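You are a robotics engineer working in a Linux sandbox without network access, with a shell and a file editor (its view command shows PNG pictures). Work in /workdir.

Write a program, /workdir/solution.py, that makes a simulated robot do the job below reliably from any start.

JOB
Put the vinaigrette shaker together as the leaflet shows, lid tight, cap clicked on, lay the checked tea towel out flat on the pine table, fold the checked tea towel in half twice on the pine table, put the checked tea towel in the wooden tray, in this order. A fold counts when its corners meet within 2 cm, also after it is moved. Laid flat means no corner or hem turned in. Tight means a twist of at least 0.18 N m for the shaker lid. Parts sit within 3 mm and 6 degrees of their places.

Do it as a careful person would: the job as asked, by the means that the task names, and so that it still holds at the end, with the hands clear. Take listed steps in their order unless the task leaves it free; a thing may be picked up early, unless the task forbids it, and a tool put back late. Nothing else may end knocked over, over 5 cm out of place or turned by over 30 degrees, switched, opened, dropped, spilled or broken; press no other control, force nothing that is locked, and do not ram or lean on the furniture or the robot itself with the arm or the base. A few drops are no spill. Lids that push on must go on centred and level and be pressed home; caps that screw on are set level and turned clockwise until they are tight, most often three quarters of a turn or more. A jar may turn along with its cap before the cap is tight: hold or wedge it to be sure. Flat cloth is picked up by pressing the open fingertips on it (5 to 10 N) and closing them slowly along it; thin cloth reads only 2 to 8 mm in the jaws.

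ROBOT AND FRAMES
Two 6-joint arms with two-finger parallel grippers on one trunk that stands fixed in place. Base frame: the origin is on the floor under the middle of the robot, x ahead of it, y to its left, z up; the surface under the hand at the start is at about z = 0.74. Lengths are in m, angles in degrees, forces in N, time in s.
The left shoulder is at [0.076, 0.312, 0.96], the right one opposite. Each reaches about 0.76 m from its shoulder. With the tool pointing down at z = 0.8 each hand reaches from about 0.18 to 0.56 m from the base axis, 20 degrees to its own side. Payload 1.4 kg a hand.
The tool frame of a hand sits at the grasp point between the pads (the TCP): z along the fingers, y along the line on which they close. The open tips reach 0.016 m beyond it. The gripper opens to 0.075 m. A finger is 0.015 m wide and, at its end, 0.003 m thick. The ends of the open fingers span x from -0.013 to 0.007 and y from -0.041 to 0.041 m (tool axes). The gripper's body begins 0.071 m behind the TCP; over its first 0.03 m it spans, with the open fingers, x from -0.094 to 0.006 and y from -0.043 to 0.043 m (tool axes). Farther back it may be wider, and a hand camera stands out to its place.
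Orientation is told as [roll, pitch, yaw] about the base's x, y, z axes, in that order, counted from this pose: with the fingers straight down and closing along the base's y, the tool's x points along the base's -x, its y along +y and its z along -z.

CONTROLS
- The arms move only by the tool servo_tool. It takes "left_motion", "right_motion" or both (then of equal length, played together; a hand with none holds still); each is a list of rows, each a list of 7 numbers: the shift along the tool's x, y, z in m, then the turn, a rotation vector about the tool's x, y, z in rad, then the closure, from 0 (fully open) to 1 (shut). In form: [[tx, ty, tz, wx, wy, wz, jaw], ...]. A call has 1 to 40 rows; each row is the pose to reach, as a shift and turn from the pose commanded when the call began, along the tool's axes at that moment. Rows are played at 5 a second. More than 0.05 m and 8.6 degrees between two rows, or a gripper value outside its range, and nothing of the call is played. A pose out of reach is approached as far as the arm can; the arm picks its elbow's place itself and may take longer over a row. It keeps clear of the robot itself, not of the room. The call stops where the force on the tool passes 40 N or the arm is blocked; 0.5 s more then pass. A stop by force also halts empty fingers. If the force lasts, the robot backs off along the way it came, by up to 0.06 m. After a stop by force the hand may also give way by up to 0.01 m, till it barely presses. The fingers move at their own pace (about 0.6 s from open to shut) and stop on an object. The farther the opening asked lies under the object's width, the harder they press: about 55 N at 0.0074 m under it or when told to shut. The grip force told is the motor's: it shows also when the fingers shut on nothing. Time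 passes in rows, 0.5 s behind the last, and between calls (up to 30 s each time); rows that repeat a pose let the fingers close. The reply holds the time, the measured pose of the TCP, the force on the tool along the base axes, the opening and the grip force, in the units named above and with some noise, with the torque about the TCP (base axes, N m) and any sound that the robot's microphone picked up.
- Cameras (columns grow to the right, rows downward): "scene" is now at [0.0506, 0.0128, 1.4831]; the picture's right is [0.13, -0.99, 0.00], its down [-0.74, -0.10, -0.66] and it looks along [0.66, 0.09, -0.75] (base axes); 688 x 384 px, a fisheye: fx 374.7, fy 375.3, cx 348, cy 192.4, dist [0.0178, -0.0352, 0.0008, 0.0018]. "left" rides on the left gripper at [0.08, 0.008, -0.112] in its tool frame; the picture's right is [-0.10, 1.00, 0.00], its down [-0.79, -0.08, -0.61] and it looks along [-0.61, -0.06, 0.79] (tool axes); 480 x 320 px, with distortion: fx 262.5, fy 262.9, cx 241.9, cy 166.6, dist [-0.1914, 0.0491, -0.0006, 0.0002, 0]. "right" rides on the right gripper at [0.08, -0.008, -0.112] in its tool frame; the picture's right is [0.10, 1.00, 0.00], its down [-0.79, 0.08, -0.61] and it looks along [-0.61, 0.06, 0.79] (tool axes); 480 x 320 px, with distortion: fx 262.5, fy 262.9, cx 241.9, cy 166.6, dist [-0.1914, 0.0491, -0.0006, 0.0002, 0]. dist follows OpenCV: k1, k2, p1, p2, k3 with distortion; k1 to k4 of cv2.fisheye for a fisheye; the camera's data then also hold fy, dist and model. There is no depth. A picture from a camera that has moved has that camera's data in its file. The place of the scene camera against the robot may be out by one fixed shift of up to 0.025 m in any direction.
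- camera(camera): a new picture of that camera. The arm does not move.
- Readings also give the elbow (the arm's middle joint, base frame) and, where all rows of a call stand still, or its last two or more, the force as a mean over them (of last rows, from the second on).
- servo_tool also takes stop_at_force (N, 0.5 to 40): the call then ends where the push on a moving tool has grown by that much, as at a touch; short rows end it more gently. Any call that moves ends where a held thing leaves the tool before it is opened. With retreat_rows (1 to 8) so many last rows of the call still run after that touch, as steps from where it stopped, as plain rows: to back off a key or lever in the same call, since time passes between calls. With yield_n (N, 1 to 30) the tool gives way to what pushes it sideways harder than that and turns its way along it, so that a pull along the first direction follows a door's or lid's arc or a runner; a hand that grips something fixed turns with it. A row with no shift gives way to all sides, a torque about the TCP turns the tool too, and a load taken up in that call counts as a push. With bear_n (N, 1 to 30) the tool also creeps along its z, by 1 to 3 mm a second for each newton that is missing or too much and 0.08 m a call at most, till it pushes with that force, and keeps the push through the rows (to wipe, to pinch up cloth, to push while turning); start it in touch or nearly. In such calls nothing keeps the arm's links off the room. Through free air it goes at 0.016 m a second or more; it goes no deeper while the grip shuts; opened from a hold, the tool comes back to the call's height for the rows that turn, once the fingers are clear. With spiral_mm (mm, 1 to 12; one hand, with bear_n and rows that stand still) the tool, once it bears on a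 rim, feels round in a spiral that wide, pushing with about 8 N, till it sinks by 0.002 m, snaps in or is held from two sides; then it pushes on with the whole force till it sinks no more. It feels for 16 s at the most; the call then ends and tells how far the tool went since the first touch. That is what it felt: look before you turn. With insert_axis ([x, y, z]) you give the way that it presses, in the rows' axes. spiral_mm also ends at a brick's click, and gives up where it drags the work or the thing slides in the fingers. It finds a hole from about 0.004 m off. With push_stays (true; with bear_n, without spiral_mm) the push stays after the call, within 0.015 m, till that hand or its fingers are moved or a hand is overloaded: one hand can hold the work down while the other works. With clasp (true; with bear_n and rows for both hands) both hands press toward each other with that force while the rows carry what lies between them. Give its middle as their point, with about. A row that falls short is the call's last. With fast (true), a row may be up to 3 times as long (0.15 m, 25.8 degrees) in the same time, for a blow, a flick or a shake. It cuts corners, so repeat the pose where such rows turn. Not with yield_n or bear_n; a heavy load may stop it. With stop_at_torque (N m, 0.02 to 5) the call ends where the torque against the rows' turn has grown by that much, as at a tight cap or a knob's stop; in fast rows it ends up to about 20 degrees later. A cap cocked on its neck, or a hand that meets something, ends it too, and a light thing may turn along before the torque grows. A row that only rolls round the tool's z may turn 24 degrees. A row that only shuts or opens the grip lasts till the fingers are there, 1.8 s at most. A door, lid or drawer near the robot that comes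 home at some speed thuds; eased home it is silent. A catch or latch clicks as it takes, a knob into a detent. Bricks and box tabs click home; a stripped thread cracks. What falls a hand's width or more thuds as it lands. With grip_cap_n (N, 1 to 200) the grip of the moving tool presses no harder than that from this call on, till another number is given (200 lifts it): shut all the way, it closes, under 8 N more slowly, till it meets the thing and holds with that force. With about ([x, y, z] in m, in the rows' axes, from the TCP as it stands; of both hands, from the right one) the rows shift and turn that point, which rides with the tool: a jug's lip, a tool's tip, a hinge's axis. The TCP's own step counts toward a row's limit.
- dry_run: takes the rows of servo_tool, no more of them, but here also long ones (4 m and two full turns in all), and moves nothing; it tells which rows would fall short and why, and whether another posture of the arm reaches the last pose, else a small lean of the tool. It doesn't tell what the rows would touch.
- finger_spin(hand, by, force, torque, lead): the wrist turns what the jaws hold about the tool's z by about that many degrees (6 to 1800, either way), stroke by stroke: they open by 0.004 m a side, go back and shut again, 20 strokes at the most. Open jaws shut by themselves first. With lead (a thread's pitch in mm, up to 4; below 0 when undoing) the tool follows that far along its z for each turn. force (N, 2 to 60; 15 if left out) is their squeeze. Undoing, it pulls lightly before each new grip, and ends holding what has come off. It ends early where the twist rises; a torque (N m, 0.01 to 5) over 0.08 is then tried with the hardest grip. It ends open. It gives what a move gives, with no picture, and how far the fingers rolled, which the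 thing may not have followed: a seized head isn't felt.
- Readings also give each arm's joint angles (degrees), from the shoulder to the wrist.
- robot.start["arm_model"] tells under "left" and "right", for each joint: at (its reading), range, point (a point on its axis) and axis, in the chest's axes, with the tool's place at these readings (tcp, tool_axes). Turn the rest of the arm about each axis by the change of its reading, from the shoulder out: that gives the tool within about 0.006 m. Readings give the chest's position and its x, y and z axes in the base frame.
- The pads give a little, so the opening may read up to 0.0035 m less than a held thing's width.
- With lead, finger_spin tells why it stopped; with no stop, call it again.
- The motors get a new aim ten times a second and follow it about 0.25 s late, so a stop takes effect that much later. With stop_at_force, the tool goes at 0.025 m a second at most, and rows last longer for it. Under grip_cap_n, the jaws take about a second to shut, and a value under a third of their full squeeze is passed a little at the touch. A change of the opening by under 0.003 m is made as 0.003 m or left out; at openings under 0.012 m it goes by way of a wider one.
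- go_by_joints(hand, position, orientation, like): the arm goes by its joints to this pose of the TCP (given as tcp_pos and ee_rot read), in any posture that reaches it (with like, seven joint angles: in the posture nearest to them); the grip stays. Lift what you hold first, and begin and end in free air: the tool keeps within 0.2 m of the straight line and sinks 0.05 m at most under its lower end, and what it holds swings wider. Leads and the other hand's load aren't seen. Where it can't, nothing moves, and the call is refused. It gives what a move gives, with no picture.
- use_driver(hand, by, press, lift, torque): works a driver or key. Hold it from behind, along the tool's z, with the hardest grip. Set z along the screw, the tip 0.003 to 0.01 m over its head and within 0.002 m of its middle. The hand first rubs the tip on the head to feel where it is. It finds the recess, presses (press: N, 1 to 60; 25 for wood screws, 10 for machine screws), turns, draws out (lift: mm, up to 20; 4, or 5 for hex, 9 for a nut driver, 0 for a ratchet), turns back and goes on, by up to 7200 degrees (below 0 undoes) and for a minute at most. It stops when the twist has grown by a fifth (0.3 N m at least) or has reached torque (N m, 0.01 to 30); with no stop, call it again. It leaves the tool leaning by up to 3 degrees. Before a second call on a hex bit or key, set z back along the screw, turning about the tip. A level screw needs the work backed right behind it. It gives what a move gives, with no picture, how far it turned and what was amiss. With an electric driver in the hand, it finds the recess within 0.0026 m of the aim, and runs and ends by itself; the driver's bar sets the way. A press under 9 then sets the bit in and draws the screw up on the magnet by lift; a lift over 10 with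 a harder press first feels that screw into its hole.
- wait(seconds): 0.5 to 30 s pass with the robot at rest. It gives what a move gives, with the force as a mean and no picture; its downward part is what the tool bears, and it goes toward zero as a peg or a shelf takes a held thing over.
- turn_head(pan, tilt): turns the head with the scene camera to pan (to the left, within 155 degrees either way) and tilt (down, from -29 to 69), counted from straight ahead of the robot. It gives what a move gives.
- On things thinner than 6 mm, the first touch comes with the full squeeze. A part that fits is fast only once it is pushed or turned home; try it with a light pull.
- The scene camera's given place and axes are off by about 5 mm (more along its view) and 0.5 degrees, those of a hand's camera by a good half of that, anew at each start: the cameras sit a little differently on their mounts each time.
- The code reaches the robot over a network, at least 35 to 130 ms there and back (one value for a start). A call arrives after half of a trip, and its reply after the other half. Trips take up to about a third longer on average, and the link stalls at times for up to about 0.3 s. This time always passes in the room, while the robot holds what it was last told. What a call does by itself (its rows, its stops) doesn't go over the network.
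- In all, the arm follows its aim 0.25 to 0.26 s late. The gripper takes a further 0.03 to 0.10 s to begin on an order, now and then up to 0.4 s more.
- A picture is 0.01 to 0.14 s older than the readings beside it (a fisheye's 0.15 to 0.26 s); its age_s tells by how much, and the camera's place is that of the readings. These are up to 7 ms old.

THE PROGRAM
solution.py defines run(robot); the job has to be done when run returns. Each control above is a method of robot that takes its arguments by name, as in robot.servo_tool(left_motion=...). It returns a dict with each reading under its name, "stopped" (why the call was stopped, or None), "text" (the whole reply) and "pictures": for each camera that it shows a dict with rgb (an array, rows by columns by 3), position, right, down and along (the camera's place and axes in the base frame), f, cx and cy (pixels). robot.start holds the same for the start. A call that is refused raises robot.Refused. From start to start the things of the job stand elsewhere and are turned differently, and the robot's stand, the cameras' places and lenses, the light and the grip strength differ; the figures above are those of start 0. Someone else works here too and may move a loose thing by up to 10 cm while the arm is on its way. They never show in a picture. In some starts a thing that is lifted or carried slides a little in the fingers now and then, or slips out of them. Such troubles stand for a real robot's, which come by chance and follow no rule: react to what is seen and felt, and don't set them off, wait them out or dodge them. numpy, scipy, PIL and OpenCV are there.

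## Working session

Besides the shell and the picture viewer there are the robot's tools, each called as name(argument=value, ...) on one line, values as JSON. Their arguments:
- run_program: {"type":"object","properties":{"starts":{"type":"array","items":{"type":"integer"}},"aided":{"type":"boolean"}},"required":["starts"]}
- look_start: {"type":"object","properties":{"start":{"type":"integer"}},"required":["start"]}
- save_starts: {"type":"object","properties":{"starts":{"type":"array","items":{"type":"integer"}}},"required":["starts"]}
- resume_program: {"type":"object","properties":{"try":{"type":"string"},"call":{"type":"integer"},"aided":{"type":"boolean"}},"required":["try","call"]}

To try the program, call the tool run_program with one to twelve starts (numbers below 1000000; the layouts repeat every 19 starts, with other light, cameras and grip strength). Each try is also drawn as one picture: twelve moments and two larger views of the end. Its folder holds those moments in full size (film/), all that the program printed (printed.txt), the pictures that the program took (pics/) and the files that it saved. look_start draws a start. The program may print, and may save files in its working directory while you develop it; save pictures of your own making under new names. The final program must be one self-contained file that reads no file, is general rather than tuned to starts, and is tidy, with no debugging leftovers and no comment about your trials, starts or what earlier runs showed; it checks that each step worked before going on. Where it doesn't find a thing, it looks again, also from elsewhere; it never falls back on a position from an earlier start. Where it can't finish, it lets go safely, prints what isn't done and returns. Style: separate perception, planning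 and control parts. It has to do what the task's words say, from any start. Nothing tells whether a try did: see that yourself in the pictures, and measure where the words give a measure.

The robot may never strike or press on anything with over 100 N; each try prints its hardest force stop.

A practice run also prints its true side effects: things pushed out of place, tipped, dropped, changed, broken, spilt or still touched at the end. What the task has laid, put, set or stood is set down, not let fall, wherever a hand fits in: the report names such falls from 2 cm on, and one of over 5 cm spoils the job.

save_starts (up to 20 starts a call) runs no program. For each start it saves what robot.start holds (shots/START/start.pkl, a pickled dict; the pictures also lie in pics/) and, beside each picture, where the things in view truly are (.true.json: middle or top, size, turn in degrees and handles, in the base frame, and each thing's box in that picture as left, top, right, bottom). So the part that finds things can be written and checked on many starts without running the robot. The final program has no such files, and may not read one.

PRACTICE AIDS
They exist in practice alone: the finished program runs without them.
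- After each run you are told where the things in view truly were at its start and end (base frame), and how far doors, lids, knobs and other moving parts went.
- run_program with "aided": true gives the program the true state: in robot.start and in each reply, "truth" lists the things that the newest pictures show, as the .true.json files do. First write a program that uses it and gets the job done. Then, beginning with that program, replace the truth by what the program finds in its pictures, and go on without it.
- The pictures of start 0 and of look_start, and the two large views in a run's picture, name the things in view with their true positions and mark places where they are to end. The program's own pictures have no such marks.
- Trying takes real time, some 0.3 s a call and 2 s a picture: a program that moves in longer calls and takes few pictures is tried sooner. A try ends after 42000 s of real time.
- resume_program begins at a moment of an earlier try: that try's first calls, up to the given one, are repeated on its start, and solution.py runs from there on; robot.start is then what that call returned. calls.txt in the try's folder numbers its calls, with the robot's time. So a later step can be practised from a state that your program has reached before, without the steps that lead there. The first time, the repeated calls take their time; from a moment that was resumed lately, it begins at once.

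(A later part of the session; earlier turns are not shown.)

```bash
cd /workdir/dev; cat src/30_planning.py src/32_cloth_planning.py
```

```text
# ======================================================================================
# Planning
# ======================================================================================

WIDEST = 0.075
OVERHEAD = 0.935
PLATFORM_FRONT, PLATFORM_TOP = 0.137, 0.89


def box_points(x, y, z):
    """Points all over the faces of a box, given its three ranges."""
    points = np.stack(np.meshgrid(*(np.linspace(*span, int((span[1] - span[0]) / 0.012) + 2) for span in (x, y, z))), -1)
    inner = np.zeros(points.shape[:3], bool)
    inner[1:-1, 1:-1, 1:-1] = True
    return points[~inner]


BODY_POINTS = np.vstack([box_points((-0.095, 0.012), (-0.08, 0.08), (-0.16, -0.066)),
                         box_points((0.02, 0.095), (-0.022, 0.022), (-0.14, -0.097))])


def gripper_points(gap):
    """Points on the gripper, in the tool frame. Each finger is a wedge that widens backward."""
    fingers = []
    for z in np.arange(0.016, -0.066, -0.008):
        back = np.interp(z, (-0.065, -0.022, 0, 0.016), (-0.09, -0.04, -0.02, -0.009))
        for x in np.linspace(back, 0.006, int(-back / 0.009) + 2):
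            fingers += [(x, side * (gap / 2 + out), z) for side in (-1, 1) for out in (0, 0.003 + 0.28 * (0.016 - z))]
    return np.vstack([fingers, BODY_POINTS])


class Room:
    """What a gripper has to keep clear of."""

    def __init__(self, layout, parts, heap=True):
        heights = layout.heights * (layout.heights > BOARD_HEIGHT)
        if heap:
            depth = WORKTOP.cell * ndimage.distance_transform_edt(layout.heap)
            heights = np.maximum(heights, np.minimum(2 * depth, 0.075))
        self.layout = layout
        points = np.vstack([WORKTOP.points(TABLE + heights)[heights > 0]] + [part.surface() for part in parts])
        self.tree, self.plan = cKDTree(points), cKDTree(points[:, :2])

    def distance(self, points):
        """How far the nearest of the points is from anything but the table, up to 3 cm."""
        platform = np.maximum(points[:, 0] - PLATFORM_FRONT, points[:, 2] - PLATFORM_TOP)
        return min(self.tree.query(points, distance_upper_bound=0.03)[0].min(), platform.min(), 0.03)

    def clearance(self, pose, gap):
        """The same for a gripper. Its fingertips may come near the table, the rest of it not."""
        local = gripper_points(gap)
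        points = pose.to_base(local)
        over = points[:, 2] - TABLE - BOARD_HEIGHT * (self.layout.board.distance(points) < 0)
        return min(self.distance(points), (over + 0.008 * (local[:, 2] > -0.01)).min())

    def elbow_room(self, places):
        """The level distance of places from the nearest thing."""
        return self.plan.query(np.asarray(places)[..., :2])[0]


def leant_into_reach(arm, pose, margin=5, about=None):
    """The pose, leant about its TCP or another point no more than it takes for the arm to reach it; or None."""
    side = np.cross(heading(arm.outward(pose.p)), UP)
    for lean in sorted(range(-39, 121, 3), key=abs):
        leant = pose.turned(rotation(side * lean), pose.p if about is None else about)
        if arm.margin(leant) > margin:
            return leant
    return None


def reaching(arm, point, yaw=None, lean=0.0):
    """A pose at a point, as near to this yaw and outward lean as the arm can do."""
    out = arm.outward(point)
    yaw = out if yaw is None else out + np.clip(wrap(yaw - out), -100, 100)
    pose = leant_into_reach(arm, Pose(vec(point), tool_axes(yaw, lean, out)))
    if pose is None:
        raise Trouble(f"the {arm.name} arm does not reach {np.round(point, 2)}")
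    return pose


def overhead(arm, pose, height=OVERHEAD):
    """The pose, raised to a height at which the hand passes over everything."""
    raised = Pose(at_height(pose.p, max(pose.p[2], height)), pose.R)
    return leant_into_reach(arm, raised) or reaching(arm, raised.p)


def parking(arm):
    return Pose(vec(0.2, 0.5 * arm.side, 1.0), tool_axes(40 * arm.side, 10))


def board_viewpoints(arm, board):
    """Poses, high over the parts, from which a hand's camera sees the board in varied ways."""
    x, y = board.centre
    if arm.side > 0:
        places = [(0.24, y + 0.02, 0.94, 0), (x - 0.02, y + 0.09, 0.94, -80), (0.44, y - 0.02, 0.95, -110),
                  (x - 0.02, y - 0.09, 0.94, 75), (0.26, y - 0.17, 0.97, 40), (0.40, y - 0.2, 0.96, 70)]
    else:
        places = [(0.23, y - 0.17, 0.96, 25), (0.26, y - 0.24, 0.94, 65), (0.36, y - 0.20, 0.95, 95),
                  (0.42, y - 0.27, 0.93, 125), (0.34, y - 0.36, 0.98, 90)]
    return [reaching(arm, vec(point), yaw) for *point, yaw in places]


def tray_viewpoints(arm, tray):
    x, y = tray.centre
    places = [(x + 0.02, y - 0.02, 0.95, 40), (x + 0.09, y, 0.96, -10), (x, y - 0.03, 0.95, -95)]
    return [reaching(arm, vec(point), yaw) for *point, yaw in places]


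def search_viewpoints(arm, board, wide):
    """Poses from which the camera covers where the parts may be; `wide` gives other ones."""
    y = board.centre[1]
    if wide:
        places = [(0.3, y + 0.16, 1.0, 30), (0.48, y + 0.1, 0.97, -60), (0.5, y - 0.1, 0.97, 0),
                  (0.42, y - 0.27, 0.97, -30), (0.27, y - 0.25, 0.97, -100), (0.27, y - 0.05, 0.97, 60)]
    else:
        places = [(0.3, y + 0.05, 0.97, -60), (0.47, y, 0.96, -20), (0.45, y - 0.17, 0.96, -40), (0.3, y - 0.17, 0.97, 30)]
    return [reaching(arm, vec(point), yaw) for *point, yaw in places]


def close_viewpoints(arm, part, room):
    """Two poses from which the camera sees a part from close by and from different sides."""
    point = vec(np.clip(part.middle[0], 0.26, 0.5), part.middle[1], max(part.surface()[:, 2].max() + 0.07, 0.86))
    poses = []
    for turn in (-45, 45):
        choices = [reaching(arm, point + UP * rise, arm.outward(point) + turn) for rise in (0, 0.04, 0.08)]
        poses.append(next((pose for pose in choices if room.clearance(pose, WIDEST) > 0.025), choices[-1]))
    return poses


@dataclass
class Grasp:
    """How a kind of part is taken: the TCP's height over its foot, and the squeeze."""
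    height: float
    force: float


GRASPS = {BOTTLE: Grasp(0.105, 35), STRAINER: Grasp(0.0245, 20), LID: Grasp(0.02, 45), CAP: Grasp(0.02, 40),
          SHAKER: Grasp(LID_SEAT + 0.02, 45)}


def gap_for(kind):
    return min(2 * kind.radius + 0.022, WIDEST)


def awkwardness(arm, pose, room, gap, rise=0.04):
    """The cost of a pose that is come at from above; infinite where it can't be used."""
    poses = (pose, pose.raised(rise))
    margin = min(arm.margin(each) for each in poses)
    clearance = min(room.clearance(each, gap) for each in poses) if margin > 3 else 0
    if clearance < 0.005:
        return math.inf
    roll = arm.joints_for(pose)[5]
    return 3 * max(1 - margin / 15, 0) + 4 * max(1 - clearance / 0.02, 0) + abs(roll) / 120


def best(options):
    """The choice of the cheapest (cost, choice), or None if none can be used."""
    cost, choice = min(options, key=lambda option: option[0], default=(math.inf, None))
    return choice if cost < math.inf else None


def spun(pose, angle):
    return Pose(pose.p, pose.R @ rotation(UP * angle))


def plan_grasp(arm, part, room):
    """The tool's pose for taking a part that stands or leans, or None."""
    options, gap = [], gap_for(part.kind)
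    for lean, spin in itertools.product((0, -10, 10, -20, 20, 30), range(0, 360, 15)):
        tips = Pose(UP * (GRASPS[part.kind].height - 0.01), tool_axes(0, lean))
        pose = spun(part.pose, spin).then(tips.backed(0.01))
        options.append((awkwardness(arm, pose, room, gap) + abs(lean) / 8 + 8 * abs(pose.R[2, 1]), pose))
    return best(options)


def plan_placing(arm, grip, goal, room, roll=None):
    """The tool's pose that puts a part, held at `grip` in the tool frame, in the place of `goal`.

    The part is round, so the tool may be anywhere about its axis: by choice at this wrist roll.
    """
    options = []
    for spin in range(0, 360, 5):
        pose = spun(goal.pose, spin).then(grip.inverse())
        cost = awkwardness(arm, pose, room, gap_for(goal.kind))
        if roll is not None and cost < math.inf:
            cost += abs(arm.joints_for(pose)[5] - roll) / 8
        options.append((cost, pose))
    return best(options)


def free_places(arm, room, radius, clear):
    """Level places, in easy reach, for a foot of this radius, with their costs: `clear` off all else is best."""
    layout = room.layout
    points = Grid((0.27, 0.52), (-0.15, 0.55), 0.01).points(TABLE).reshape(-1, 3)
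    edge, space = layout.board.distance(points), room.elbow_room(points)
    points[edge < 0, 2] += BOARD_HEIGHT
    reach = norm((points - arm.chain.base)[:, :2])
    usable = (abs(edge) > radius + 0.012) & (space > radius + 0.025) & (reach < 0.42) & (reach > 0.26)
    usable &= layout.at(points, grown(layout.bare, -22)) > 0
    costs = 40 * np.maximum(clear - space, 0) + 8 * abs(reach - 0.34)
    return points[usable], costs[usable]


def plan_site(arm, room, bottle):
    """Where to stand the bottle for the work: on the pine by choice, where its rim shows best."""
    points, costs = free_places(arm, room, BOTTLE.radius, 0.11)
    left_of_board = points[:, 1] > room.layout.board.centre[1]
    costs = costs + 0.7 * (points[:, 2] > TABLE) + 0.7 * left_of_board + 2 * norm((points - bottle.middle)[:, :2])
    return best(zip(costs, points))


def plan_stand(arm, room):
    """Where the shaker is to end: beyond the board from where the towel will lie."""
    points, costs = free_places(arm, room, BOTTLE.radius, 0.11)
    return best(zip(costs + 20 * abs(room.layout.board.centre[1] + 0.13 - points[:, 1]), points))


def standing(kind, foot):
    return Part(kind, Pose(vec(foot), np.eye(3)))


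def lying_grasps(bottle, pitches, height):
    """Tool poses across a lying bottle; at a positive pitch the fingers point toward its foot."""
    for pitch, side in itertools.product(pitches, (0, 180)):
        way = bearing(-bottle.axis)
        yield pitch, Pose(bottle.at(height), tool_axes(way + side, pitch, way))


def plan_raising(arm, bottle, site, room):
    """A grasp on the lying bottle with which it can be stood on the site, or None."""
    options = []
    for pitch, pose in lying_grasps(bottle, range(30, 61, 10), 0.07):
        cost = awkwardness(arm, pose, room, WIDEST)
        if cost < math.inf and plan_placing(arm, pose.inverse().then(bottle.pose), standing(BOTTLE, site), room):
            options.append((cost + abs(pitch - 50) / 20, pose))
    return best(options)


def plan_relaying(arm, bottle, site, room):
    """A grasp on the lying bottle, and the tool's pose that lays it where it can be raised."""
    grasps = sorted(((awkwardness(arm, pose, room, WIDEST) + abs(pitch) / 25, pose)
                     for pitch, pose in lying_grasps(bottle, range(-40, 41, 10), 0.06)), key=lambda option: option[0])
    points, costs = free_places(arm, room, 0.045, 0.1)
    for (cost, grasp), point in itertools.product(grasps[:3], points[np.argsort(costs)][:60:6]):
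        for turn in (90, -90, 120, -120, 150, -150, 180) if cost < math.inf else ():
            turned = rotation(UP * (arm.outward(point) + turn - bearing(bottle.axis)))
            shift = point + UP * BOTTLE.radius - bottle.middle
            pose, laid = (each.turned(turned, bottle.middle).shifted(shift) for each in (grasp, bottle.pose))
            laid = Part(BOTTLE, laid)
            level = len({room.layout.board.distance(laid.at(height)) < 0.005 for height in (0, 0.06, 0.12)}) == 1
            if (level and room.distance(laid.surface()) > 0.015 and awkwardness(arm, pose, room, WIDEST) < 4
                    and plan_raising(arm, laid, site, room)):
                return grasp, pose
    return None


STROKE, THREAD_PITCH = 105, 0.004
MEETING = vec(0.36, 0.22, 0.99)


def screwing_grasp(arm, point):
    """The pose at a point from which the wrist has its whole stroke to turn clockwise."""
    return reaching(arm, point, arm.outward(point) + STROKE)


def screwing(arm, centre, angle):
    """The poses that turn what the tool holds clockwise about an upright, as far as the arm can."""
    poses = []
    for turned in np.linspace(0, angle, math.ceil(abs(angle) / 5) + 1)[1:]:
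        pose = arm.target.turned(rotation(-UP * turned), centre).raised(-THREAD_PITCH * max(turned, 0) / 360)
        if arm.margin(pose) < 3:
            break
        poses.append(pose)
    return poses


def bottle_hold(arm, shaker):
    """The level pose in which this arm holds the bottle that hangs from its lid."""
    point = shaker.at(0.025)
    return Pose(point, tool_axes(arm.outward(point), 90))


TIPS = vec(-0.001, 0, 0.016)
USUAL_TOWEL = (0.34, 0.48)


def plan_spread(layout, size=USUAL_TOWEL):
    """Where the towel is to lie, with a long hem toward the robot: off the tray, and off the board if it can be."""
    options, paper = [], cKDTree(WORKTOP.points(0)[layout.leaflet][:, :2])
    tray, board = (slab.outline(0.02)[0] for slab in (layout.tray, layout.board))
    for y, yaw in itertools.product(np.arange(-0.25, 0.1, 0.005), range(-8, 9, 2)):
        near = 0.217 + size[1] / 2 * abs(heading(yaw)[1])
        spread = Slab(vec(near + size[0] / 2, y), yaw, size)
        wants = (3 * (0.03 - spread.distance(tray).min()), 0.025 - spread.distance(board).min(),
                 2 * (0.08 - paper.query(spread.outline(0.03)[0])[0].min()))
        options.append((np.square(np.maximum(wants, 0)).sum() + (yaw / 300) ** 2 + (y / 30) ** 2, spread))
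    return best(options)


def room_beyond(layout, spread):
    """How far from the middle of its place, away from the robot, the towel may hang without touching the leaflet."""
    paper = (WORKTOP.points(0)[layout.leaflet][:, :2] - spread.centre) @ spread.axes.T
    ahead = paper[abs(paper[:, 1]) < spread.size[1] / 2 + 0.02, 0]
    return min(ahead.min(initial=1.0) - 0.015, 0.615 - spread.centre[0])


def tips_at(point, axes):
    """The tool's pose in which the fingertips stand on a point."""
    return Pose(point - axes @ TIPS + UP * 0.007 * abs(axes[2, 0]), axes)


def yaw_of(pose):
    """The yaw that a tool would have if it were swung to point down."""
    return bearing(-(rotation_between(pose.R[:, 2], -UP) @ pose.R[:, 0]))


def holding(arm, point, yaw):
    """A pose with the fingertips at a point, or as near to it as the arm gets. Far out, the hand leans."""
    out = arm.outward(point)
    lean = np.interp(point[0], (0.2, 0.26, 0.45, 0.55), (-20, 0, 0, 20))
    for shift in sorted(np.arange(-0.05, 0.051, 0.01), key=abs):
        tips = point + heading(out) * shift
        axes = tool_axes(out + np.clip(wrap(yaw - out), -105, 105), lean, out)
        pose = leant_into_reach(arm, Pose(tips - axes @ TIPS, axes), about=tips)
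        if pose:
            return pose
    raise Trouble(f"the {arm.name} arm does not reach {np.round(point, 2)}")


def plan_pinch(arm, point, yaws, room, gap):
    """A pose with both fingertips level on a point, at one of the yaws, a list of (cost, yaw)."""
    options, point = [], at_height(point, TABLE + BOARD_HEIGHT * (room.layout.board.distance(point) < gap / 3))
    for (cost, yaw), pitch in itertools.product(yaws, (0, 8, -8, 16, -16, 24, -24, 32, -32, 40)):
        pose = tips_at(point, tool_axes(yaw, pitch))
        options.append((cost + abs(pitch) / 16 + awkwardness(arm, pose, room, gap), pose))
    return best(options)


def astride(corner, facing=None):
    """The yaws at which the fingers stand on either side of a corner; by choice with the camera
    over the cloth if `facing` is true, and on the other side if it is false."""
    inward = bearing(corner.inward)
    return [(abs(turn) / 12 + 6 * (facing is not None and facing != (side == 180)), inward + side + turn)
            for side in (0, 180) for turn in (0, 15, -15, 30, -30, 45, -45)]


def laying(length):
    """The (distance, z) stations of a hand that lays hanging cloth of this length down without slack."""
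    shares = ((0, 1.1), (0.07, 0.9), (0.27, 0.8), (0.54, 0.63), (0.82, 0.38), (0.97, 0.17))
    return [(ahead * length, TABLE + height * length) for ahead, height in shares]


def arch(start, end):
    """The way of a corner that is turned over like a page: half a circle."""
    middle, radius = (start + end) / 2, norm(end - start) / 2
    return [middle + (start - middle) * heading(angle)[0] + UP * 0.93 * radius * heading(angle)[1]
            for angle in range(30, 181, 15)]
```

```bash
cd /workdir/dev; cat src/40_control.py src/50_job.py
```

```text
# ======================================================================================
# Control
# ======================================================================================

class Arm:
    """One arm: its calibration, its last reading, and the aim that its servo holds."""

    def __init__(self, name, start):
        self.name = name
        self.side = 1 if name == "left" else -1
        self.chain = Chain(self.side)
        self.errors = np.zeros(9)
        self.read(start)
        self.rated_mount = self.chain.forward(self.q).inverse().then(camera_pose(start["pictures"][name]))
        self.mount = self.rated_mount
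        self.aim, self.goal = self.q.copy(), self.q.copy()
        self.course = np.zeros(6)
        self.trim = np.zeros((2, 6))
        self.unsure = np.ones(6, bool)
        self.gap = self.opening
        self.load = np.zeros(3)

    def read(self, reply):
        axes = Rotation.from_euler("xyz", reply[self.name + "_ee_rot"], degrees=True).as_matrix()
        self.q = self.chain.inverse(Pose(vec(reply[self.name + "_tcp_pos"]), axes @ FINGERS_DOWN))
        self.force = vec(reply.get(self.name + "_mean force", reply[self.name + "_force"]))
        self.torque = vec(reply[self.name + "_torque"])
        self.opening = reply[self.name + "_opening"]

    @property
    def pose(self):
        return self.chain.true_pose(self.q, self.errors)

    @property
    def target(self):
        """The pose that the arm was last sent to."""
        return self.chain.true_pose(self.goal, self.errors)

    def joints_for(self, pose):
        return self.chain.reading_for(pose, self.errors)

    def margin(self, pose):
        return self.chain.margin(self.joints_for(pose))

    def outward(self, point):
        """The bearing of a point from this arm's base."""
        return bearing(point - self.chain.base)

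    def lead(self, q, course):
        """What the aim has to be ahead by for joints that move the way of `course`."""
        trim = np.where(course > 0, self.trim[0], self.trim[1])
        return course * self.chain.play(q) + abs(course) * trim

    def learn(self, run_in):
        """After a move through free air, takes in how far the joints really trailed."""
        moved = (run_in * self.course > 0.5) & (abs(self.course) > 0.99)
        miss = np.where(moved, self.aim - self.q - self.lead(self.q, self.course), 0)
        astray = self.unsure | (abs(miss) > 1)
        self.aim = self.aim - np.where(astray, miss, 0)
        for row, way in enumerate((self.course > 0, self.course < 0)):
            self.trim[row] = np.clip(self.trim[row] + np.where(way & ~astray, 0.7 * miss, 0), -1, 1)
        self.unsure &= ~moved

    def lose_aim(self):
        """The robot has set a new aim by itself: it is guessed from the force on the tool."""
        self.aim = self.q + self.chain.deflection(self.q, -self.force * (norm(self.force) > 4))
        self.goal = self.q.copy()
        self.course, self.load = np.zeros(6), np.zeros(3)
        self.unsure[:] = True


@dataclass
class Step:
    """One row for one arm: joint angles, the opening, and the force that the tool pushes with."""
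    q: np.ndarray
    gap: float
    push: np.ndarray


class Rig:
    """Moves the arms to true poses and takes pictures with true camera poses."""

    ROW_SHIFT, ROW_TURN = 0.048, 8.3

    def __init__(self, robot):
        self.robot = robot
        self.left, self.right = self.arms = Arm("left", robot.start), Arm("right", robot.start)
        self.scene_error = np.zeros(6)
        self.sounds = []
        RIG[0] = self  #DBG

    def other(self, arm):
        return self.left if arm is self.right else self.right

    def call(self, name, **arguments):
        reply = getattr(self.robot, name)(**arguments)
        for arm in self.arms:
            arm.read(reply)
        self.sounds += [line for line in reply["text"].splitlines() if line.startswith("heard")]
        return reply

    def look(self, arm=None):
        """A picture by this arm's camera, or by the scene camera."""
        name = arm.name if arm else "scene"
        picture = self.robot.camera(camera=name)["pictures"][name]
        if arm is None:
            return View(picture, corrected(camera_pose(picture), self.scene_error))
        arm.q = arm.chain.inverse(camera_pose(picture).then(arm.rated_mount.inverse()))
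        return View(picture, arm.pose.then(arm.mount), arm.q, arm.pose)

    def play(self, tracks, hold=2, free=True, **options):
        """Plays tracks of equal length, {arm: [Step]}. Tells whether a stop asked for in `options` came."""
        rows = {arm: self._rows(arm, steps + steps[-1:] * hold) for arm, steps in tracks.items()}
        rows = self._refined(rows)
        count = len(next(iter(rows.values()))) - 1
        for first in range(0, count, 40):
            batch = {arm: track[first:first + 41] for arm, track in rows.items()}
            motions = {arm.name + "_motion": self._relative(arm, track) for arm, track in batch.items()}
            for arm, track in batch.items():
                arm.aim, arm.course, step = track[-1]
                arm.goal, arm.gap, arm.load = step.q, step.gap, step.push
            if self._servo(list(batch), motions, options):
                return True
            for arm, track in batch.items():
                if "bear_n" in options:
                    arm.lose_aim()
                elif free and hold and first + 40 >= count and not arm.load.any() and norm(arm.force) < 4:
                    arm.learn(arm.goal - track[max(len(track) - hold - 5, 0)][2].q)
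        return False

    def _servo(self, arms, motions, options):
        reply = self.call("servo_tool", **motions, **options)
        stopped = reply["stopped"] or ("out of reach" if "out of reach" in reply["text"] else None)
        if not stopped:
            return False
        for arm in arms:
            arm.lose_aim()
        if "left the tool" in stopped:
            raise Dropped(stopped)
        if not {"stop_at_force", "stop_at_torque"} & set(options) or "reach" in stopped:
            raise Trouble(f"the arm was stopped: {stopped}")
        return True

    @staticmethod
    def _rows(arm, steps):
        """The aims that make the soft, sticky joints pass through the steps."""
        rows, course, last = [(arm.aim, arm.course, Step(arm.goal, arm.gap, arm.load))], arm.course, arm.goal
        for step in steps:
            course = np.clip(course + (step.q - last) / 0.06, -1, 1)
            last = step.q
            aim = step.q + arm.lead(step.q, course) + arm.chain.deflection(step.q, step.push)
            rows.append((np.clip(aim, Chain.LOW + 0.5, Chain.HIGH - 0.5), course, step))
        return rows

    def _refined(self, rows):
        """Splits rows that are longer than the servo takes."""
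        parts = 1
        for arm, track in rows.items():
            poses = [arm.chain.forward(row[0]) for row in track]
            sizes = [max(norm(b.p - a.p) / self.ROW_SHIFT, norm(rotvec_of(a.R.T @ b.R)) / self.ROW_TURN)
                     for a, b in zip(poses, poses[1:])]
            parts = np.maximum(parts, np.ceil(sizes)).astype(int)
        return {arm: track[:1] + [(a[0] + (b[0] - a[0]) * k / n, b[1], b[2])
                                  for a, b, n in zip(track, track[1:], parts) for k in range(1, n + 1)]
                for arm, track in rows.items()}

    def _relative(self, arm, track):
        origin = arm.chain.forward(track[0][0]).inverse()
        rows = []
        for aim, _, step in track[1:]:
            pose = origin.then(arm.chain.forward(aim))
            closure = min(max(1 - step.gap / WIDEST, 0), 1)
            rows.append(vec(pose.p, np.radians(rotvec_of(pose.R)), closure).tolist())
        return rows

    def follow(self, routes, pace=0.03, gap=None, push=None, least=1, **options):
        """Takes the arms together along {arm: [Pose]}, by their joints from pose to pose."""
        knots = {}
        for arm, poses in routes.items():
            joints = [arm.joints_for(pose) for pose in poses]
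            if min(arm.chain.margin(q) for q in joints) < 0:
                raise Trouble(f"a pose is out of the {arm.name} arm's reach")
            knots[arm] = np.array([arm.goal] + joints)
        lengths = np.max([[self._length(arm, a, b, pace) for a, b in zip(q, q[1:])]
                          for arm, q in knots.items()], axis=0)
        marks = np.r_[0, np.cumsum(lengths + 1e-6)]
        count = max(least, math.ceil(marks[-1]) + (marks[-1] > 2))
        shares = np.arange(1, count + 1) / count
        places = marks[-1] * (shares - 0.06 * np.sin(2 * np.pi * shares))
        tracks = {}
        for arm, q in knots.items():
            joints = np.array([np.interp(places, marks, column) for column in q.T]).T
            end_gap = arm.gap if gap is None else gap
            end_push = np.zeros(3) if push is None else push
            tracks[arm] = [Step(row, arm.gap + (end_gap - arm.gap) * share, arm.load + (end_push - arm.load) * share)
                           for row, share in zip(joints, shares)]
        return self.play(tracks, **options)

    @staticmethod
    def _length(arm, a, b, pace):
        """The number of rows that the way between two postures takes."""
        poses = [arm.chain.forward(a + (b - a) * share) for share in (0, 0.5, 1)]
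        return sum(max(norm(v.p - u.p) / pace, norm(rotvec_of(u.R.T @ v.R)) / 5.8) for u, v in zip(poses, poses[1:]))

    def straight(self, goals, **options):
        """Takes the tools together in straight lines to {arm: Pose}."""
        count = max(math.ceil(max(norm(pose.p - arm.target.p) / 0.02, norm(rotvec_of(arm.target.R.T @ pose.R)) / 8))
                    for arm, pose in goals.items()) or 1
        return self.follow({arm: [arm.target.toward(pose, k / count) for k in range(1, count + 1)]
                            for arm, pose in goals.items()}, **options)

    def settle(self, goals, within=0.001, tries=6, way=-UP):
        """Works off what friction has left between the tools and {arm: Pose}, across `way`.

        Tiny moves stick and slip, so the joints back off and ease in again, from the side that
        suits a further move along `way`.
        """
        for attempt in range(tries + 1):
            tracks = {}
            for arm, pose in goals.items():
                wanted, error = arm.joints_for(pose), pose.p - arm.pose.p
                if norm(error - 0.7 * way * (error @ way)) > within * (1 + attempt / 8) or abs(wanted - arm.q).max() > 1:
                    run_in = wanted - arm.joints_for(pose.shifted(-0.008 * way))
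                    run_in = np.where(run_in < -0.1, -1, 1) * np.clip(abs(run_in), 0.8, 2)
                    tracks[arm] = [Step(wanted - run_in * share, arm.gap, np.zeros(3))
                                   for share in (1.0, 1.1, 1.1, 1.1, 1.03, 0.55, 0.22, 0.07, 0)]
            trace("settle", [round(1000 * norm((pose.p - arm.pose.p)[:2]), 1) for arm, pose in goals.items()], level=2)  #DBG
            if not tracks or attempt == tries:
                break
            self.play(tracks)

    def grip(self, arms, gap, rows=1, hold=2, **options):
        """Sets the opening while the arms keep their aims."""
        motions = {}
        for arm in arms:
            gaps = np.linspace(arm.gap, gap, rows + 1)[1:].tolist() + [gap] * hold
            motions[arm.name + "_motion"] = [[0.0] * 6 + [min(max(1 - g / WIDEST, 0), 1)] for g in gaps]
            arm.gap = gap
        self._servo(arms, motions, options)

    def relax(self, *arms):
        """Stops pushing, where the tools are."""
        self.follow({arm: [arm.pose] for arm in arms}, least=3, free=False)

    def travel(self, arm, pose, height=OVERHEAD, **options):
        """Goes up, over everything at this height, and down to a pose; short ways stay as low as their ends."""
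        if norm((pose.p - arm.target.p)[:2]) < 0.02:
            height = max(pose.p[2], arm.target.p[2])
        if arm.target.p[2] < height - 0.02:
            top = overhead(arm, arm.target, height)
            self.straight({arm: top}, hold=0)
        self.follow({arm: [overhead(arm, pose, height), pose]}, **options)


# ======================================================================================
# The job
# ======================================================================================

def park(rig, *arms):
    rig.follow({arm: [parking(arm)] for arm in arms or rig.arms}, pace=0.04, gap=WIDEST)


def calibrate(rig):
    """Calibrates arms and cameras. Returns the table's layout and the views of the board."""
    park(rig)
    rig.call("turn_head", pan=0, tilt=58)
    overview = rig.look()
    board, tray = find_board(overview), find_tray(overview)
    if board is None or tray is None:
        raise Trouble("the board or the tray is not to be seen")
    fit = Calibration(rig.arms, board, tray)
    fit.add(None, overview, fit.BOARD, fit.TRAY)
    tours = {rig.right: [(pose, fit.TRAY) for pose in tray_viewpoints(rig.right, tray)], rig.left: []}
    for arm, tour in tours.items():
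        for pose, slab in tour + [(pose, fit.BOARD) for pose in board_viewpoints(arm, board)]:
            rig.follow({arm: [pose]}, hold=3)
            fit.add(arm, rig.look(arm), slab)
        park(rig, arm)
    fit.solve((40, 25, 12, 6), [fit.BOARD])
    fit.solve((16, 10, 6, 3, 3), [fit.BOARD, fit.TRAY])
    trace("calibrated", fit.x.round(1), [fit.support(arm) for arm in (None, *rig.arms)])  #DBG
    keep("fit", rig.arms, board, tray)  #DBG
    rig.scene_error = fit.scene_error(fit.x)
    for arm in rig.arms:
        arm.errors, arm.mount = fit.errors(arm, fit.x), fit.mount(arm, fit.x)
    for shot in fit.shots:
        shot.view.pose = fit.camera(shot.arm, shot.view, fit.x)
    layout = Layout(overview, fit.slab(fit.BOARD, fit.x), fit.slab(fit.TRAY, fit.x))
    return layout, [shot.view for shot in fit.shots if fit.BOARD in shot.cues]
```

```bash
cd /workdir/dev; cat src/60_towel.py; cat xh.py; cat mk.sh build.py; cat d4.py
```

```text
INSET, PINCH_GAP = 0.018, 0.05


def fingertips(arm):
    return arm.pose.to_base(TIPS)


class ClothHandler:
    """Pinches, moves and lets go of cloth."""

    def __init__(self, rig, layout, parts):
        self.rig, self.layout = rig, layout
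        self.room = Room(layout, parts, heap=False)
        self.grips = {}

    def survey(self):
        return Cloth(self.rig.look(), self.layout)

    def pose_at(self, arm, corner, facing, inset=INSET):
        pose = plan_pinch(arm, corner.tip + corner.inward * inset, astride(corner, facing), self.room, PINCH_GAP)
        if pose is None:
            raise Trouble(f"the {arm.name} hand cannot get at a corner of the towel")
        return pose

    def close_look(self, arm, corner, facing):
        """The cloth about a corner, seen from just over it."""
        pose = self.pose_at(arm, corner, facing)
        self.rig.travel(arm, overhead(arm, pose, pose.p[2] + 0.06), hold=3, gap=WIDEST, grip_cap_n=200)
        return Cloth(self.rig.look(arm), self.layout, patch(corner.tip))

    def find_corner(self, arm, corner, facing):
        seen = self.close_look(arm, corner, facing).corner_near(corner, 0.045)
        trace("corner", arm.name, corner.tip, seen and ((seen.tip - corner.tip) * 1000, seen.angle, angle_between(seen.inward, corner.inward)), towel_truth(seen or corner))  #DBG
        if seen is None:
            raise Trouble("a corner of the towel is not where it was")
        return seen

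    def pinch_corner(self, arm, corner, facing, inset=INSET):
        self.pinch(arm, self.pose_at(arm, corner, facing, inset), bearing(corner.inward))

    def pinch(self, arm, pose, inward, gap=PINCH_GAP, force=5):
        """Gathers the cloth between the fingertips. It runs on from there toward the bearing `inward`."""
        rig = self.rig
        if norm((pose.p - arm.target.p)[:2]) > 0.06:
            rig.travel(arm, overhead(arm, pose, pose.p[2] + 0.06), hold=0, gap=gap, grip_cap_n=200)
        rig.straight({arm: pose.raised(0.02)}, pace=0.015, gap=gap)
        rig.settle({arm: pose.raised(0.02)}, within=0.0025)
        rig.straight({arm: pose}, pace=0.006, free=False, hold=0)
        for push in (force, force + 3, force + 6):
            rig.follow({arm: [pose]}, push=-UP * push, least=2)
            trace("pressed", (arm.pose.p - pose.p) * 1000, arm.force, rotvec_of(arm.pose.R @ pose.R.T))  #DBG
            if arm.force[2] > force:
                break
        for _ in range(2):
            with contextlib.suppress(Dropped):
                rig.grip([arm], 0, rows=8, hold=3)
                break
        rig.straight({arm: pose.raised(0.02)}, pace=0.01)
        trace("pinched", arm.opening, yaw_of(arm.pose), towel_held(arm))  #DBG
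        self.grips[arm] = wrap(yaw_of(pose) - inward)
        self.check_grips()

    def check_grips(self):
        for arm in list(self.grips):
            if arm.opening < 0.0004:
                del self.grips[arm]
                raise Dropped(f"the {arm.name} hand has no hold on the towel")

    def carry(self, ways, pace=0.025, **options):
        """Takes the fingertips together along {arm: [(point, inward)]}, leaning as they must.

        `inward` is the bearing at which the cloth is to leave the fingers; None keeps it.
        """
        routes = {}
        counts = np.max([np.ceil(norm(np.diff([arm.target.to_base(TIPS)] + [point for point, _ in way], axis=0)) / 0.04)
                         for arm, way in ways.items()], axis=0).astype(int)
        for arm, way in ways.items():
            here, yaw, routes[arm] = arm.target.to_base(TIPS), yaw_of(arm.target), []
            for (point, inward), count in zip(way, np.maximum(counts, 1)):
                out = arm.outward(point)
                turn = 0 if inward is None else wrap(inward + self.grips[arm] - out) - wrap(yaw - out)
                routes[arm] += [holding(arm, here + (point - here) * share, yaw + turn * share)
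                                for share in np.arange(1, count + 1) / count]
                here, yaw = point, yaw + turn
        self.rig.follow(routes, pace=pace, **options)
        self.check_grips()

    def release(self, *arms, gap=0.04):
        for arm in arms:
            self.grips.pop(arm, None)
        self.rig.grip(arms, gap, rows=5, hold=3)
        self.rig.straight({arm: overhead(arm, arm.target, arm.target.p[2] + 0.05) for arm in arms}, pace=0.012, hold=0)

    def withdraw(self, *arms):
        arms = arms or self.rig.arms
        self.rig.straight({arm: overhead(arm, arm.target.shifted(vec(0, 0.05 * arm.side, 0))) for arm in arms}, hold=0)
        park(self.rig, *arms)

    def low(self, point):
        """The place just over whatever lies about a point."""
        heights = ndimage.maximum_filter(self.layout.heights * ~self.layout.leaflet, 19)
        return at_height(point, TABLE + 0.012 + self.layout.at(point[None], heights)[0])


class TowelJob(ClothHandler):
    """Opens the towel out, folds it and puts it away."""

    def __init__(self, rig, layout, parts):
        super().__init__(rig, layout, parts)
        self.spread = plan_spread(layout)

    def abreast(self, stations, span, inward=90, **options):
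        """Takes both hands, `span` apart, through (along, z) stations over the towel's place."""
        self.carry({arm: [(self.spread.at(along, arm.side * span / 2, z), self.spread.yaw - arm.side * inward)
                          for along, z in stations] for arm in self.rig.arms}, **options)

    def stretch(self, station, span, widest, inward=90):
        """Moves the hands apart till the cloth holds them back. Returns its length between them."""
        self.abreast([station], span, inward)
        while span < widest:
            span += 0.014
            self.abreast([station], span, inward, free=False)
            apart = norm(fingertips(self.rig.left) - fingertips(self.rig.right))
            asked = norm(self.rig.left.target.to_base(TIPS) - self.rig.right.target.to_base(TIPS))
            trace("stretch", asked, apart, self.rig.right.force[1] - self.rig.left.force[1])  #DBG
            if asked - apart > 0.008:
                break
        trace("stretched", apart, towel_truth(self.rig.look() and None))  #DBG
        return apart

    def take_ends(self):
        """Hangs the towel from one hand and trails its lowest corner over the table for the other."""
        left, right = self.rig.arms
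        far, aside = heading(0), heading(90)
        self.pinch_corner(right, replace(self.survey().tip_toward(far), inward=-far), True, inset=0.025)
        start, y = right.target.p, min(self.spread.centre[1] + 0.17, 0.07)
        self.carry({right: [(vec(start[0] - 0.04, start[1], 0.9), None), (vec(0.42, y - 0.04, 1.1), 200),
                            (vec(0.4, y, 1.38), 210)]}, hold=6)
        self.carry({right: [(vec(0.4, y - 0.1, 1.31), 180), (vec(0.4, y - 0.3, 1.17), 140),
                            (vec(0.4, y - 0.52, 1.0), 110)]})
        tip = self.survey().tip_toward(aside)
        tip = self.close_look(left, tip, False).tip_toward(aside, tip.tip, 0.05) or tip
        trace("trailed", tip, towel_truth(tip))  #DBG
        self.pinch_corner(left, tip, False, inset=0.022)

    def lay_doubled(self, shortest):
        """Lays the towel, held at the ends of a diagonal, so that the other two corners point at the robot.

        Returns the view of it, and those corners by the hand that each is nearer to.
        """
        self.carry({arm: [(at_height(arm.target.p, max(arm.target.p[2], 0.9)), None)] for arm in self.rig.arms}, hold=0)
        self.abreast([(-0.04, 1.09)], shortest - 0.04, hold=0)
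        span = self.stretch((-0.1, 1.09), shortest, 0.63) - 0.012
        self.abreast([(-0.14, 1.05), (-0.02, 0.95), (0.14, 0.82)], span)
        cloth = self.survey()
        flaps = {arm: cloth.corner_near(Corner(self.spread.at(-0.1, arm.side * 0.085), heading(self.spread.yaw)), 0.1)
                 for arm in self.rig.arms}
        trace("flaps", [c and (c.tip, round(c.angle), len(cloth.weave_at(c, 0.005).points), towel_truth(c)) for c in flaps.values()], towel_truth())  #DBG
        if None in flaps.values() or flaps[self.rig.left] is flaps[self.rig.right]:
            raise Trouble("the towel's corners do not show")
        top = max(flaps, key=lambda arm: len(cloth.weave_at(flaps[arm], 0.005).points))
        return flaps, top

    def put_down(self, *arms):
        self.carry({arm: [(self.low(arm.target.to_base(TIPS)), None)] for arm in arms}, pace=0.015)
        self.release(*arms)

    def take_flaps(self, flaps, top):
        """Lets go of the doubled towel and takes it by its two flaps, the upper one first."""
        self.put_down(*self.rig.arms)
        self.withdraw(self.rig.other(top))
        self.pinch_corner(top, self.find_corner(top, flaps[top], False), False)
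        self.carry({top: [(top.target.p + vec(0.04, 0.14 * top.side, 0.05), -30 * top.side)]})
        under = self.rig.other(top)
        self.pinch_corner(under, self.find_corner(under, flaps[under], False), False)

    def take_hem(self, flaps, top):
        """Changes one hand over to the upper flap, so that a long hem runs between the hands."""
        self.put_down(top)
        self.pinch_corner(top, self.find_corner(top, flaps[top], False), False)
        self.carry({top: [(top.target.p + vec(0.03, 0, 0.12), None)]}, hold=0)

    def lay_from_hem(self):
        """Hangs the towel by the hem that is held and draws it out over the table, toward the robot."""
        span = self.stretch((0.07, 1.13), 0.41, 0.53, 45) - 0.004
        self.spread = plan_spread(self.layout, (0.72 * span, span + 0.01))
        far, near, drop = room_beyond(self.layout, self.spread), 0.012 - self.spread.size[0] / 2, self.spread.size[0]
        way = laying(drop)
        self.abreast([(far, way[0][1])], span, 45, hold=5)
        self.abreast([(max(far - ahead, near), z) for ahead, z in way[1:]] + [(near, TABLE + 0.012)], span, 45)
        self.release(*self.rig.arms)
        self.withdraw()
def C(): return np.array(TRUTH['checked tea towel']['own_corners'])
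def mm(v): return (np.asarray(v)*1000).round(0).astype(int).tolist()
def peek(job,arm,point,yaw):
    job.rig.travel(arm,holding(arm,at_height(point,0.81)+heading(yaw)*0.01,yaw),height=0.81,hold=3,gap=WIDEST); return job.rig.look(arm)
def resume(robot):
    rig,(layout,parts,spread)=restore(robot,BLOB); job=TowelJob(rig,layout,parts.values()); job.parts=parts; job.spread=spread; return job
def box(job):
    cloth=job.survey(); (cx,cy),(w,h),a=cv2.minAreaRect(cloth.contour.astype(np.float32))
    if w<h: w,h,a=h,w,a+90
    return Slab(vec(cx,cy),wrap(a-90,180)+90,(w,h))
def pinch_pair(job,points,yaws,gap):
    rig=job.rig
    poses={a:plan_pinch(a,p,[(0,yaws[a]),(0,yaws[a]+180)],job.room,gap) for a,p in points.items()}
    rig.follow({a:[overhead(a,p.shifted(vec(0,0.1*a.side,0))),overhead(a,p,p.p[2]+0.06)] for a,p in poses.items()},hold=0,gap=gap,grip_cap_n=200)
    up={a:p.raised(0.02) for a,p in poses.items()}
    rig.straight(up,pace=0.015); rig.settle(up,within=0.0012); rig.straight(poses,pace=0.006,free=False,hold=0)
    for push in (5,8,11):
        rig.follow({a:[p] for a,p in poses.items()},push=-UP*push,least=2)
        if min(a.force[2] for a in poses)>5: break
    trace('pressed',[(mm(a.pose.p-p.p),a.force[2],round(yaw_of(p))) for a,p in poses.items()],level=0)
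    for _ in range(2):
        with contextlib.suppress(Dropped):
            rig.grip(list(poses),0,rows=8,hold=3); break
    rig.straight(up,pace=0.01)
    line=bearing(points[rig.left]-points[rig.right])
    for a,p in poses.items(): job.grips[a]=wrap(yaw_of(p)-line); rig.look(a)
    trace('pinched',[a.opening for a in poses],level=0); job.check_grips()
def pair(job,stations,span,**o):
    """stations: (centre xy, z, bearing of the line from the right hand to the left)"""
    job.carry({a:[(vec(c[:2],z)+heading(line)*a.side*span/2,line) for c,z,line in stations] for a in job.rig.arms},**o)
def lay(job,free,way,length,span,line,floor=TABLE,extra=0.0,pace=0.018):
    """free: where the free edge is to lie; way: bearing from there to the held edge"""
    u=heading(way); top=floor+length+0.02
    pair(job,[(free-u*(0.04+extra),top,line)],span,hold=6,pace=pace); job.rig.look(); trace('hang',mm(C()),level=0)
    st=[(-0.01,1.0),(0.1,0.92),(0.27,0.8),(0.54,0.63),(0.82,0.38),(0.97,0.17)]
    pair(job,[(free+u*(a*length-extra*(1-a)),floor+h*length,line) for a,h in st]+[(free+u*(length-0.012),floor+0.01,line)],span,pace=pace); job.rig.look()
def gaps():
    c=C(); return 'c2-c1',mm(c[2]-c[1]),'c3-c0',mm(c[3]-c[0]),'c1-c0',mm(c[1]-c[0]),'max',round(1000*norm(c[:,None]-c).max()),'open',TRUTH['checked tea towel']['lies_open']
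def fold1(job,bias=0.0,gap=0.04):
    rig=job.rig; L,R=rig.arms; job.survey(); c=C(); a,b=(c[0]+c[1])/2,(c[2]+c[3])/2; u=unit(at_height(a-b,0)); line=bearing(u)
    sh=heading(line-90)*bias
    pinch_pair(job,{L:a-u*0.012+sh,R:b+u*0.012+sh},{L:line,R:line},gap); span=norm((a-b)[:2])-0.024; mid=(a+b)/2
    pair(job,[(mid,TABLE+0.15,line),(mid,TABLE+0.28,line),(vec(0.45,-0.03),TABLE+0.28,90)],span,hold=0,pace=0.02)
    lay(job,vec(0.485,-0.03,0),180,0.245,span,90)
    trace('laid',*gaps(),level=0); job.release(L,R); job.withdraw(); job.survey(); trace('fold1',*gaps(),level=0); checkpoint('fold1',rig,(job.layout,job.parts,job.spread))
def fold2(job,bias=0.0,gap=0.04):
    rig=job.rig; L,R=rig.arms; B=box(job); c=C(); mid=c.mean(0); along=(mid[:2]-B.centre)@B.axes[0]+bias; w=B.size[1]/2-0.014; line=B.yaw+90
    pinch_pair(job,{L:B.at(along,w),R:B.at(along,-w+0.004)},{L:line,R:line},gap); mid=B.at(along,0)
    pair(job,[(mid,TABLE+0.19,line)],2*w-0.004,hold=0,pace=0.018)
    lay(job,vec(0.355,0.12,0),-90,0.168,2*w-0.004,180)
    trace('laid',*gaps(),level=0); job.release(L,R); job.withdraw(); job.survey(); trace('fold2',*gaps(),level=0); checkpoint('fold2',rig,(job.layout,job.parts,job.spread))
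#!/bin/bash
# mk.sh LIB RUN CHECKPOINT 'body'
cd /workdir/dev; cat $1 > /tmp/x.py; printf 'def body(robot):\n    job=resume(robot); rig=job.rig; L,R=rig.arms\n    %s\n' "$4" >> /tmp/x.py; python3 build.py /tmp/x.py $2 $3
"""build.py final | build.py EXPERIMENT.py [try checkpoint]"""
import sys, glob, pickle, zlib, base64
def source(debug):
    s = ''.join(open(f).read() for f in sorted(glob.glob('/workdir/dev/src/*.py')))
    if debug: return s + open('/workdir/dev/dbg.py').read()
    return ''.join(l for l in s.splitlines(True) if '#DBG' not in l)
if __name__ == '__main__':
    if sys.argv[1] == 'final': s = source(False)
    else:
        s = source(True)
        if len(sys.argv) > 2:
            st = pickle.load(open(f'/workdir/runs/{sys.argv[2]}/log.pkl', 'rb'))['states'][sys.argv[3]]
            s += f'\nBLOB = {base64.b64encode(zlib.compress(pickle.dumps(st)))!r}\n'; print('resume', sys.argv[2], 'call', st[0])
        s += '\n' + open(sys.argv[1]).read() + '\ndef run(robot): debug_run(robot, body)\n'
    compile(s, 'solution.py', 'exec'); open('/workdir/solution.py', 'w').write(s)
from fake import *
pairs=pickle.load(open('/tmp/pairs.pkl','rb')); cl,cr=Chain(1),Chain(-1); lab=np.array([p[2] for p in pairs])
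RAD=np.r_[[0.046]*7,[0.065]*3,0.055,0.048,0.04,0.025]
def balls(c,q):
    P,pts,_=c.frames(q)
    return np.vstack([np.linspace(pts[2],pts[3],8)[:7],np.linspace(pts[3],pts[4],3),P.to_base(np.array([[-0.044,0,-0.125],[-0.044,0,-0.085],[-0.035,0,-0.045],[-0.015,0,-0.005]]))])
def gap(a,b): return (norm(a[:,None]-b)-RAD[:,None]-RAD).min()
if __name__=='__main__':
    g=np.array([gap(balls(cl,a),balls(cr,b)) for a,b,l in pairs]); print('hit',np.percentile(g[lab==1],[50,90,95,99]),'free',np.percentile(g[lab==0],[1,10,25]))
    rig=FakeRig('030_start62','laid'); layout,parts,spread=rig.extra; room=Room(layout,[],heap=False); room.distance=lambda p:min(np.maximum(p[:,0]-PLATFORM_FRONT,p[:,2]-PLATFORM_TOP).min(),0.03); L,R=rig.arms
    def opts(arm,p,line):
        o=[]
        for side,turn,pitch in itertools.product((0,180),(0,-15,15),range(-40,41,8)):
            P=tips_at(vec(p,TABLE),tool_axes(line+side+turn,pitch))
            if awkwardness(arm,P,room,0.04)<math.inf: o.append(((round(wrap(line+side+turn)),pitch),balls(arm.chain,arm.joints_for(P)),P.to_base(BODY_POINTS[::3])))
        return o
    def test(a,b):
        line=bearing(vec(a)-vec(b)); A,B=opts(L,a,line),opts(R,b,line); r=[]
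        for x in A:
            t=cKDTree(x[2])
            for y in B: r.append((min(gap(x[1],y[1]),t.query(y[2])[0].min()),x[0],y[0]))
        r.sort(key=lambda z:-z[0]); easy=[z for z in r if z[0]>0.02]; easy.sort(key=lambda z:abs(z[1][1])+abs(z[2][1]))
        print(np.round(a,2),np.round(b,2),[(round(z[0],3),)+z[1:] for z in r[:1]+easy[:1]])
    for y in (-0.15,-0.05,0.02): test((0.25,y),(0.565,y))
    for y in (-0.2,-0.1,0,0.1): test((0.25,y),(0.475,y))
    for y in (-0.15,-0.05,0.02): test((0.28,y),(0.425,y))
    for y in (-0.2,0): test((0.36,y+0.073),(0.36,y-0.073)); test((0.36,y+0.11),(0.36,y-0.11)); test((0.28,y+0.08),(0.44,y-0.08)); test((0.31,y+0.052),(0.414,y-0.052))
```

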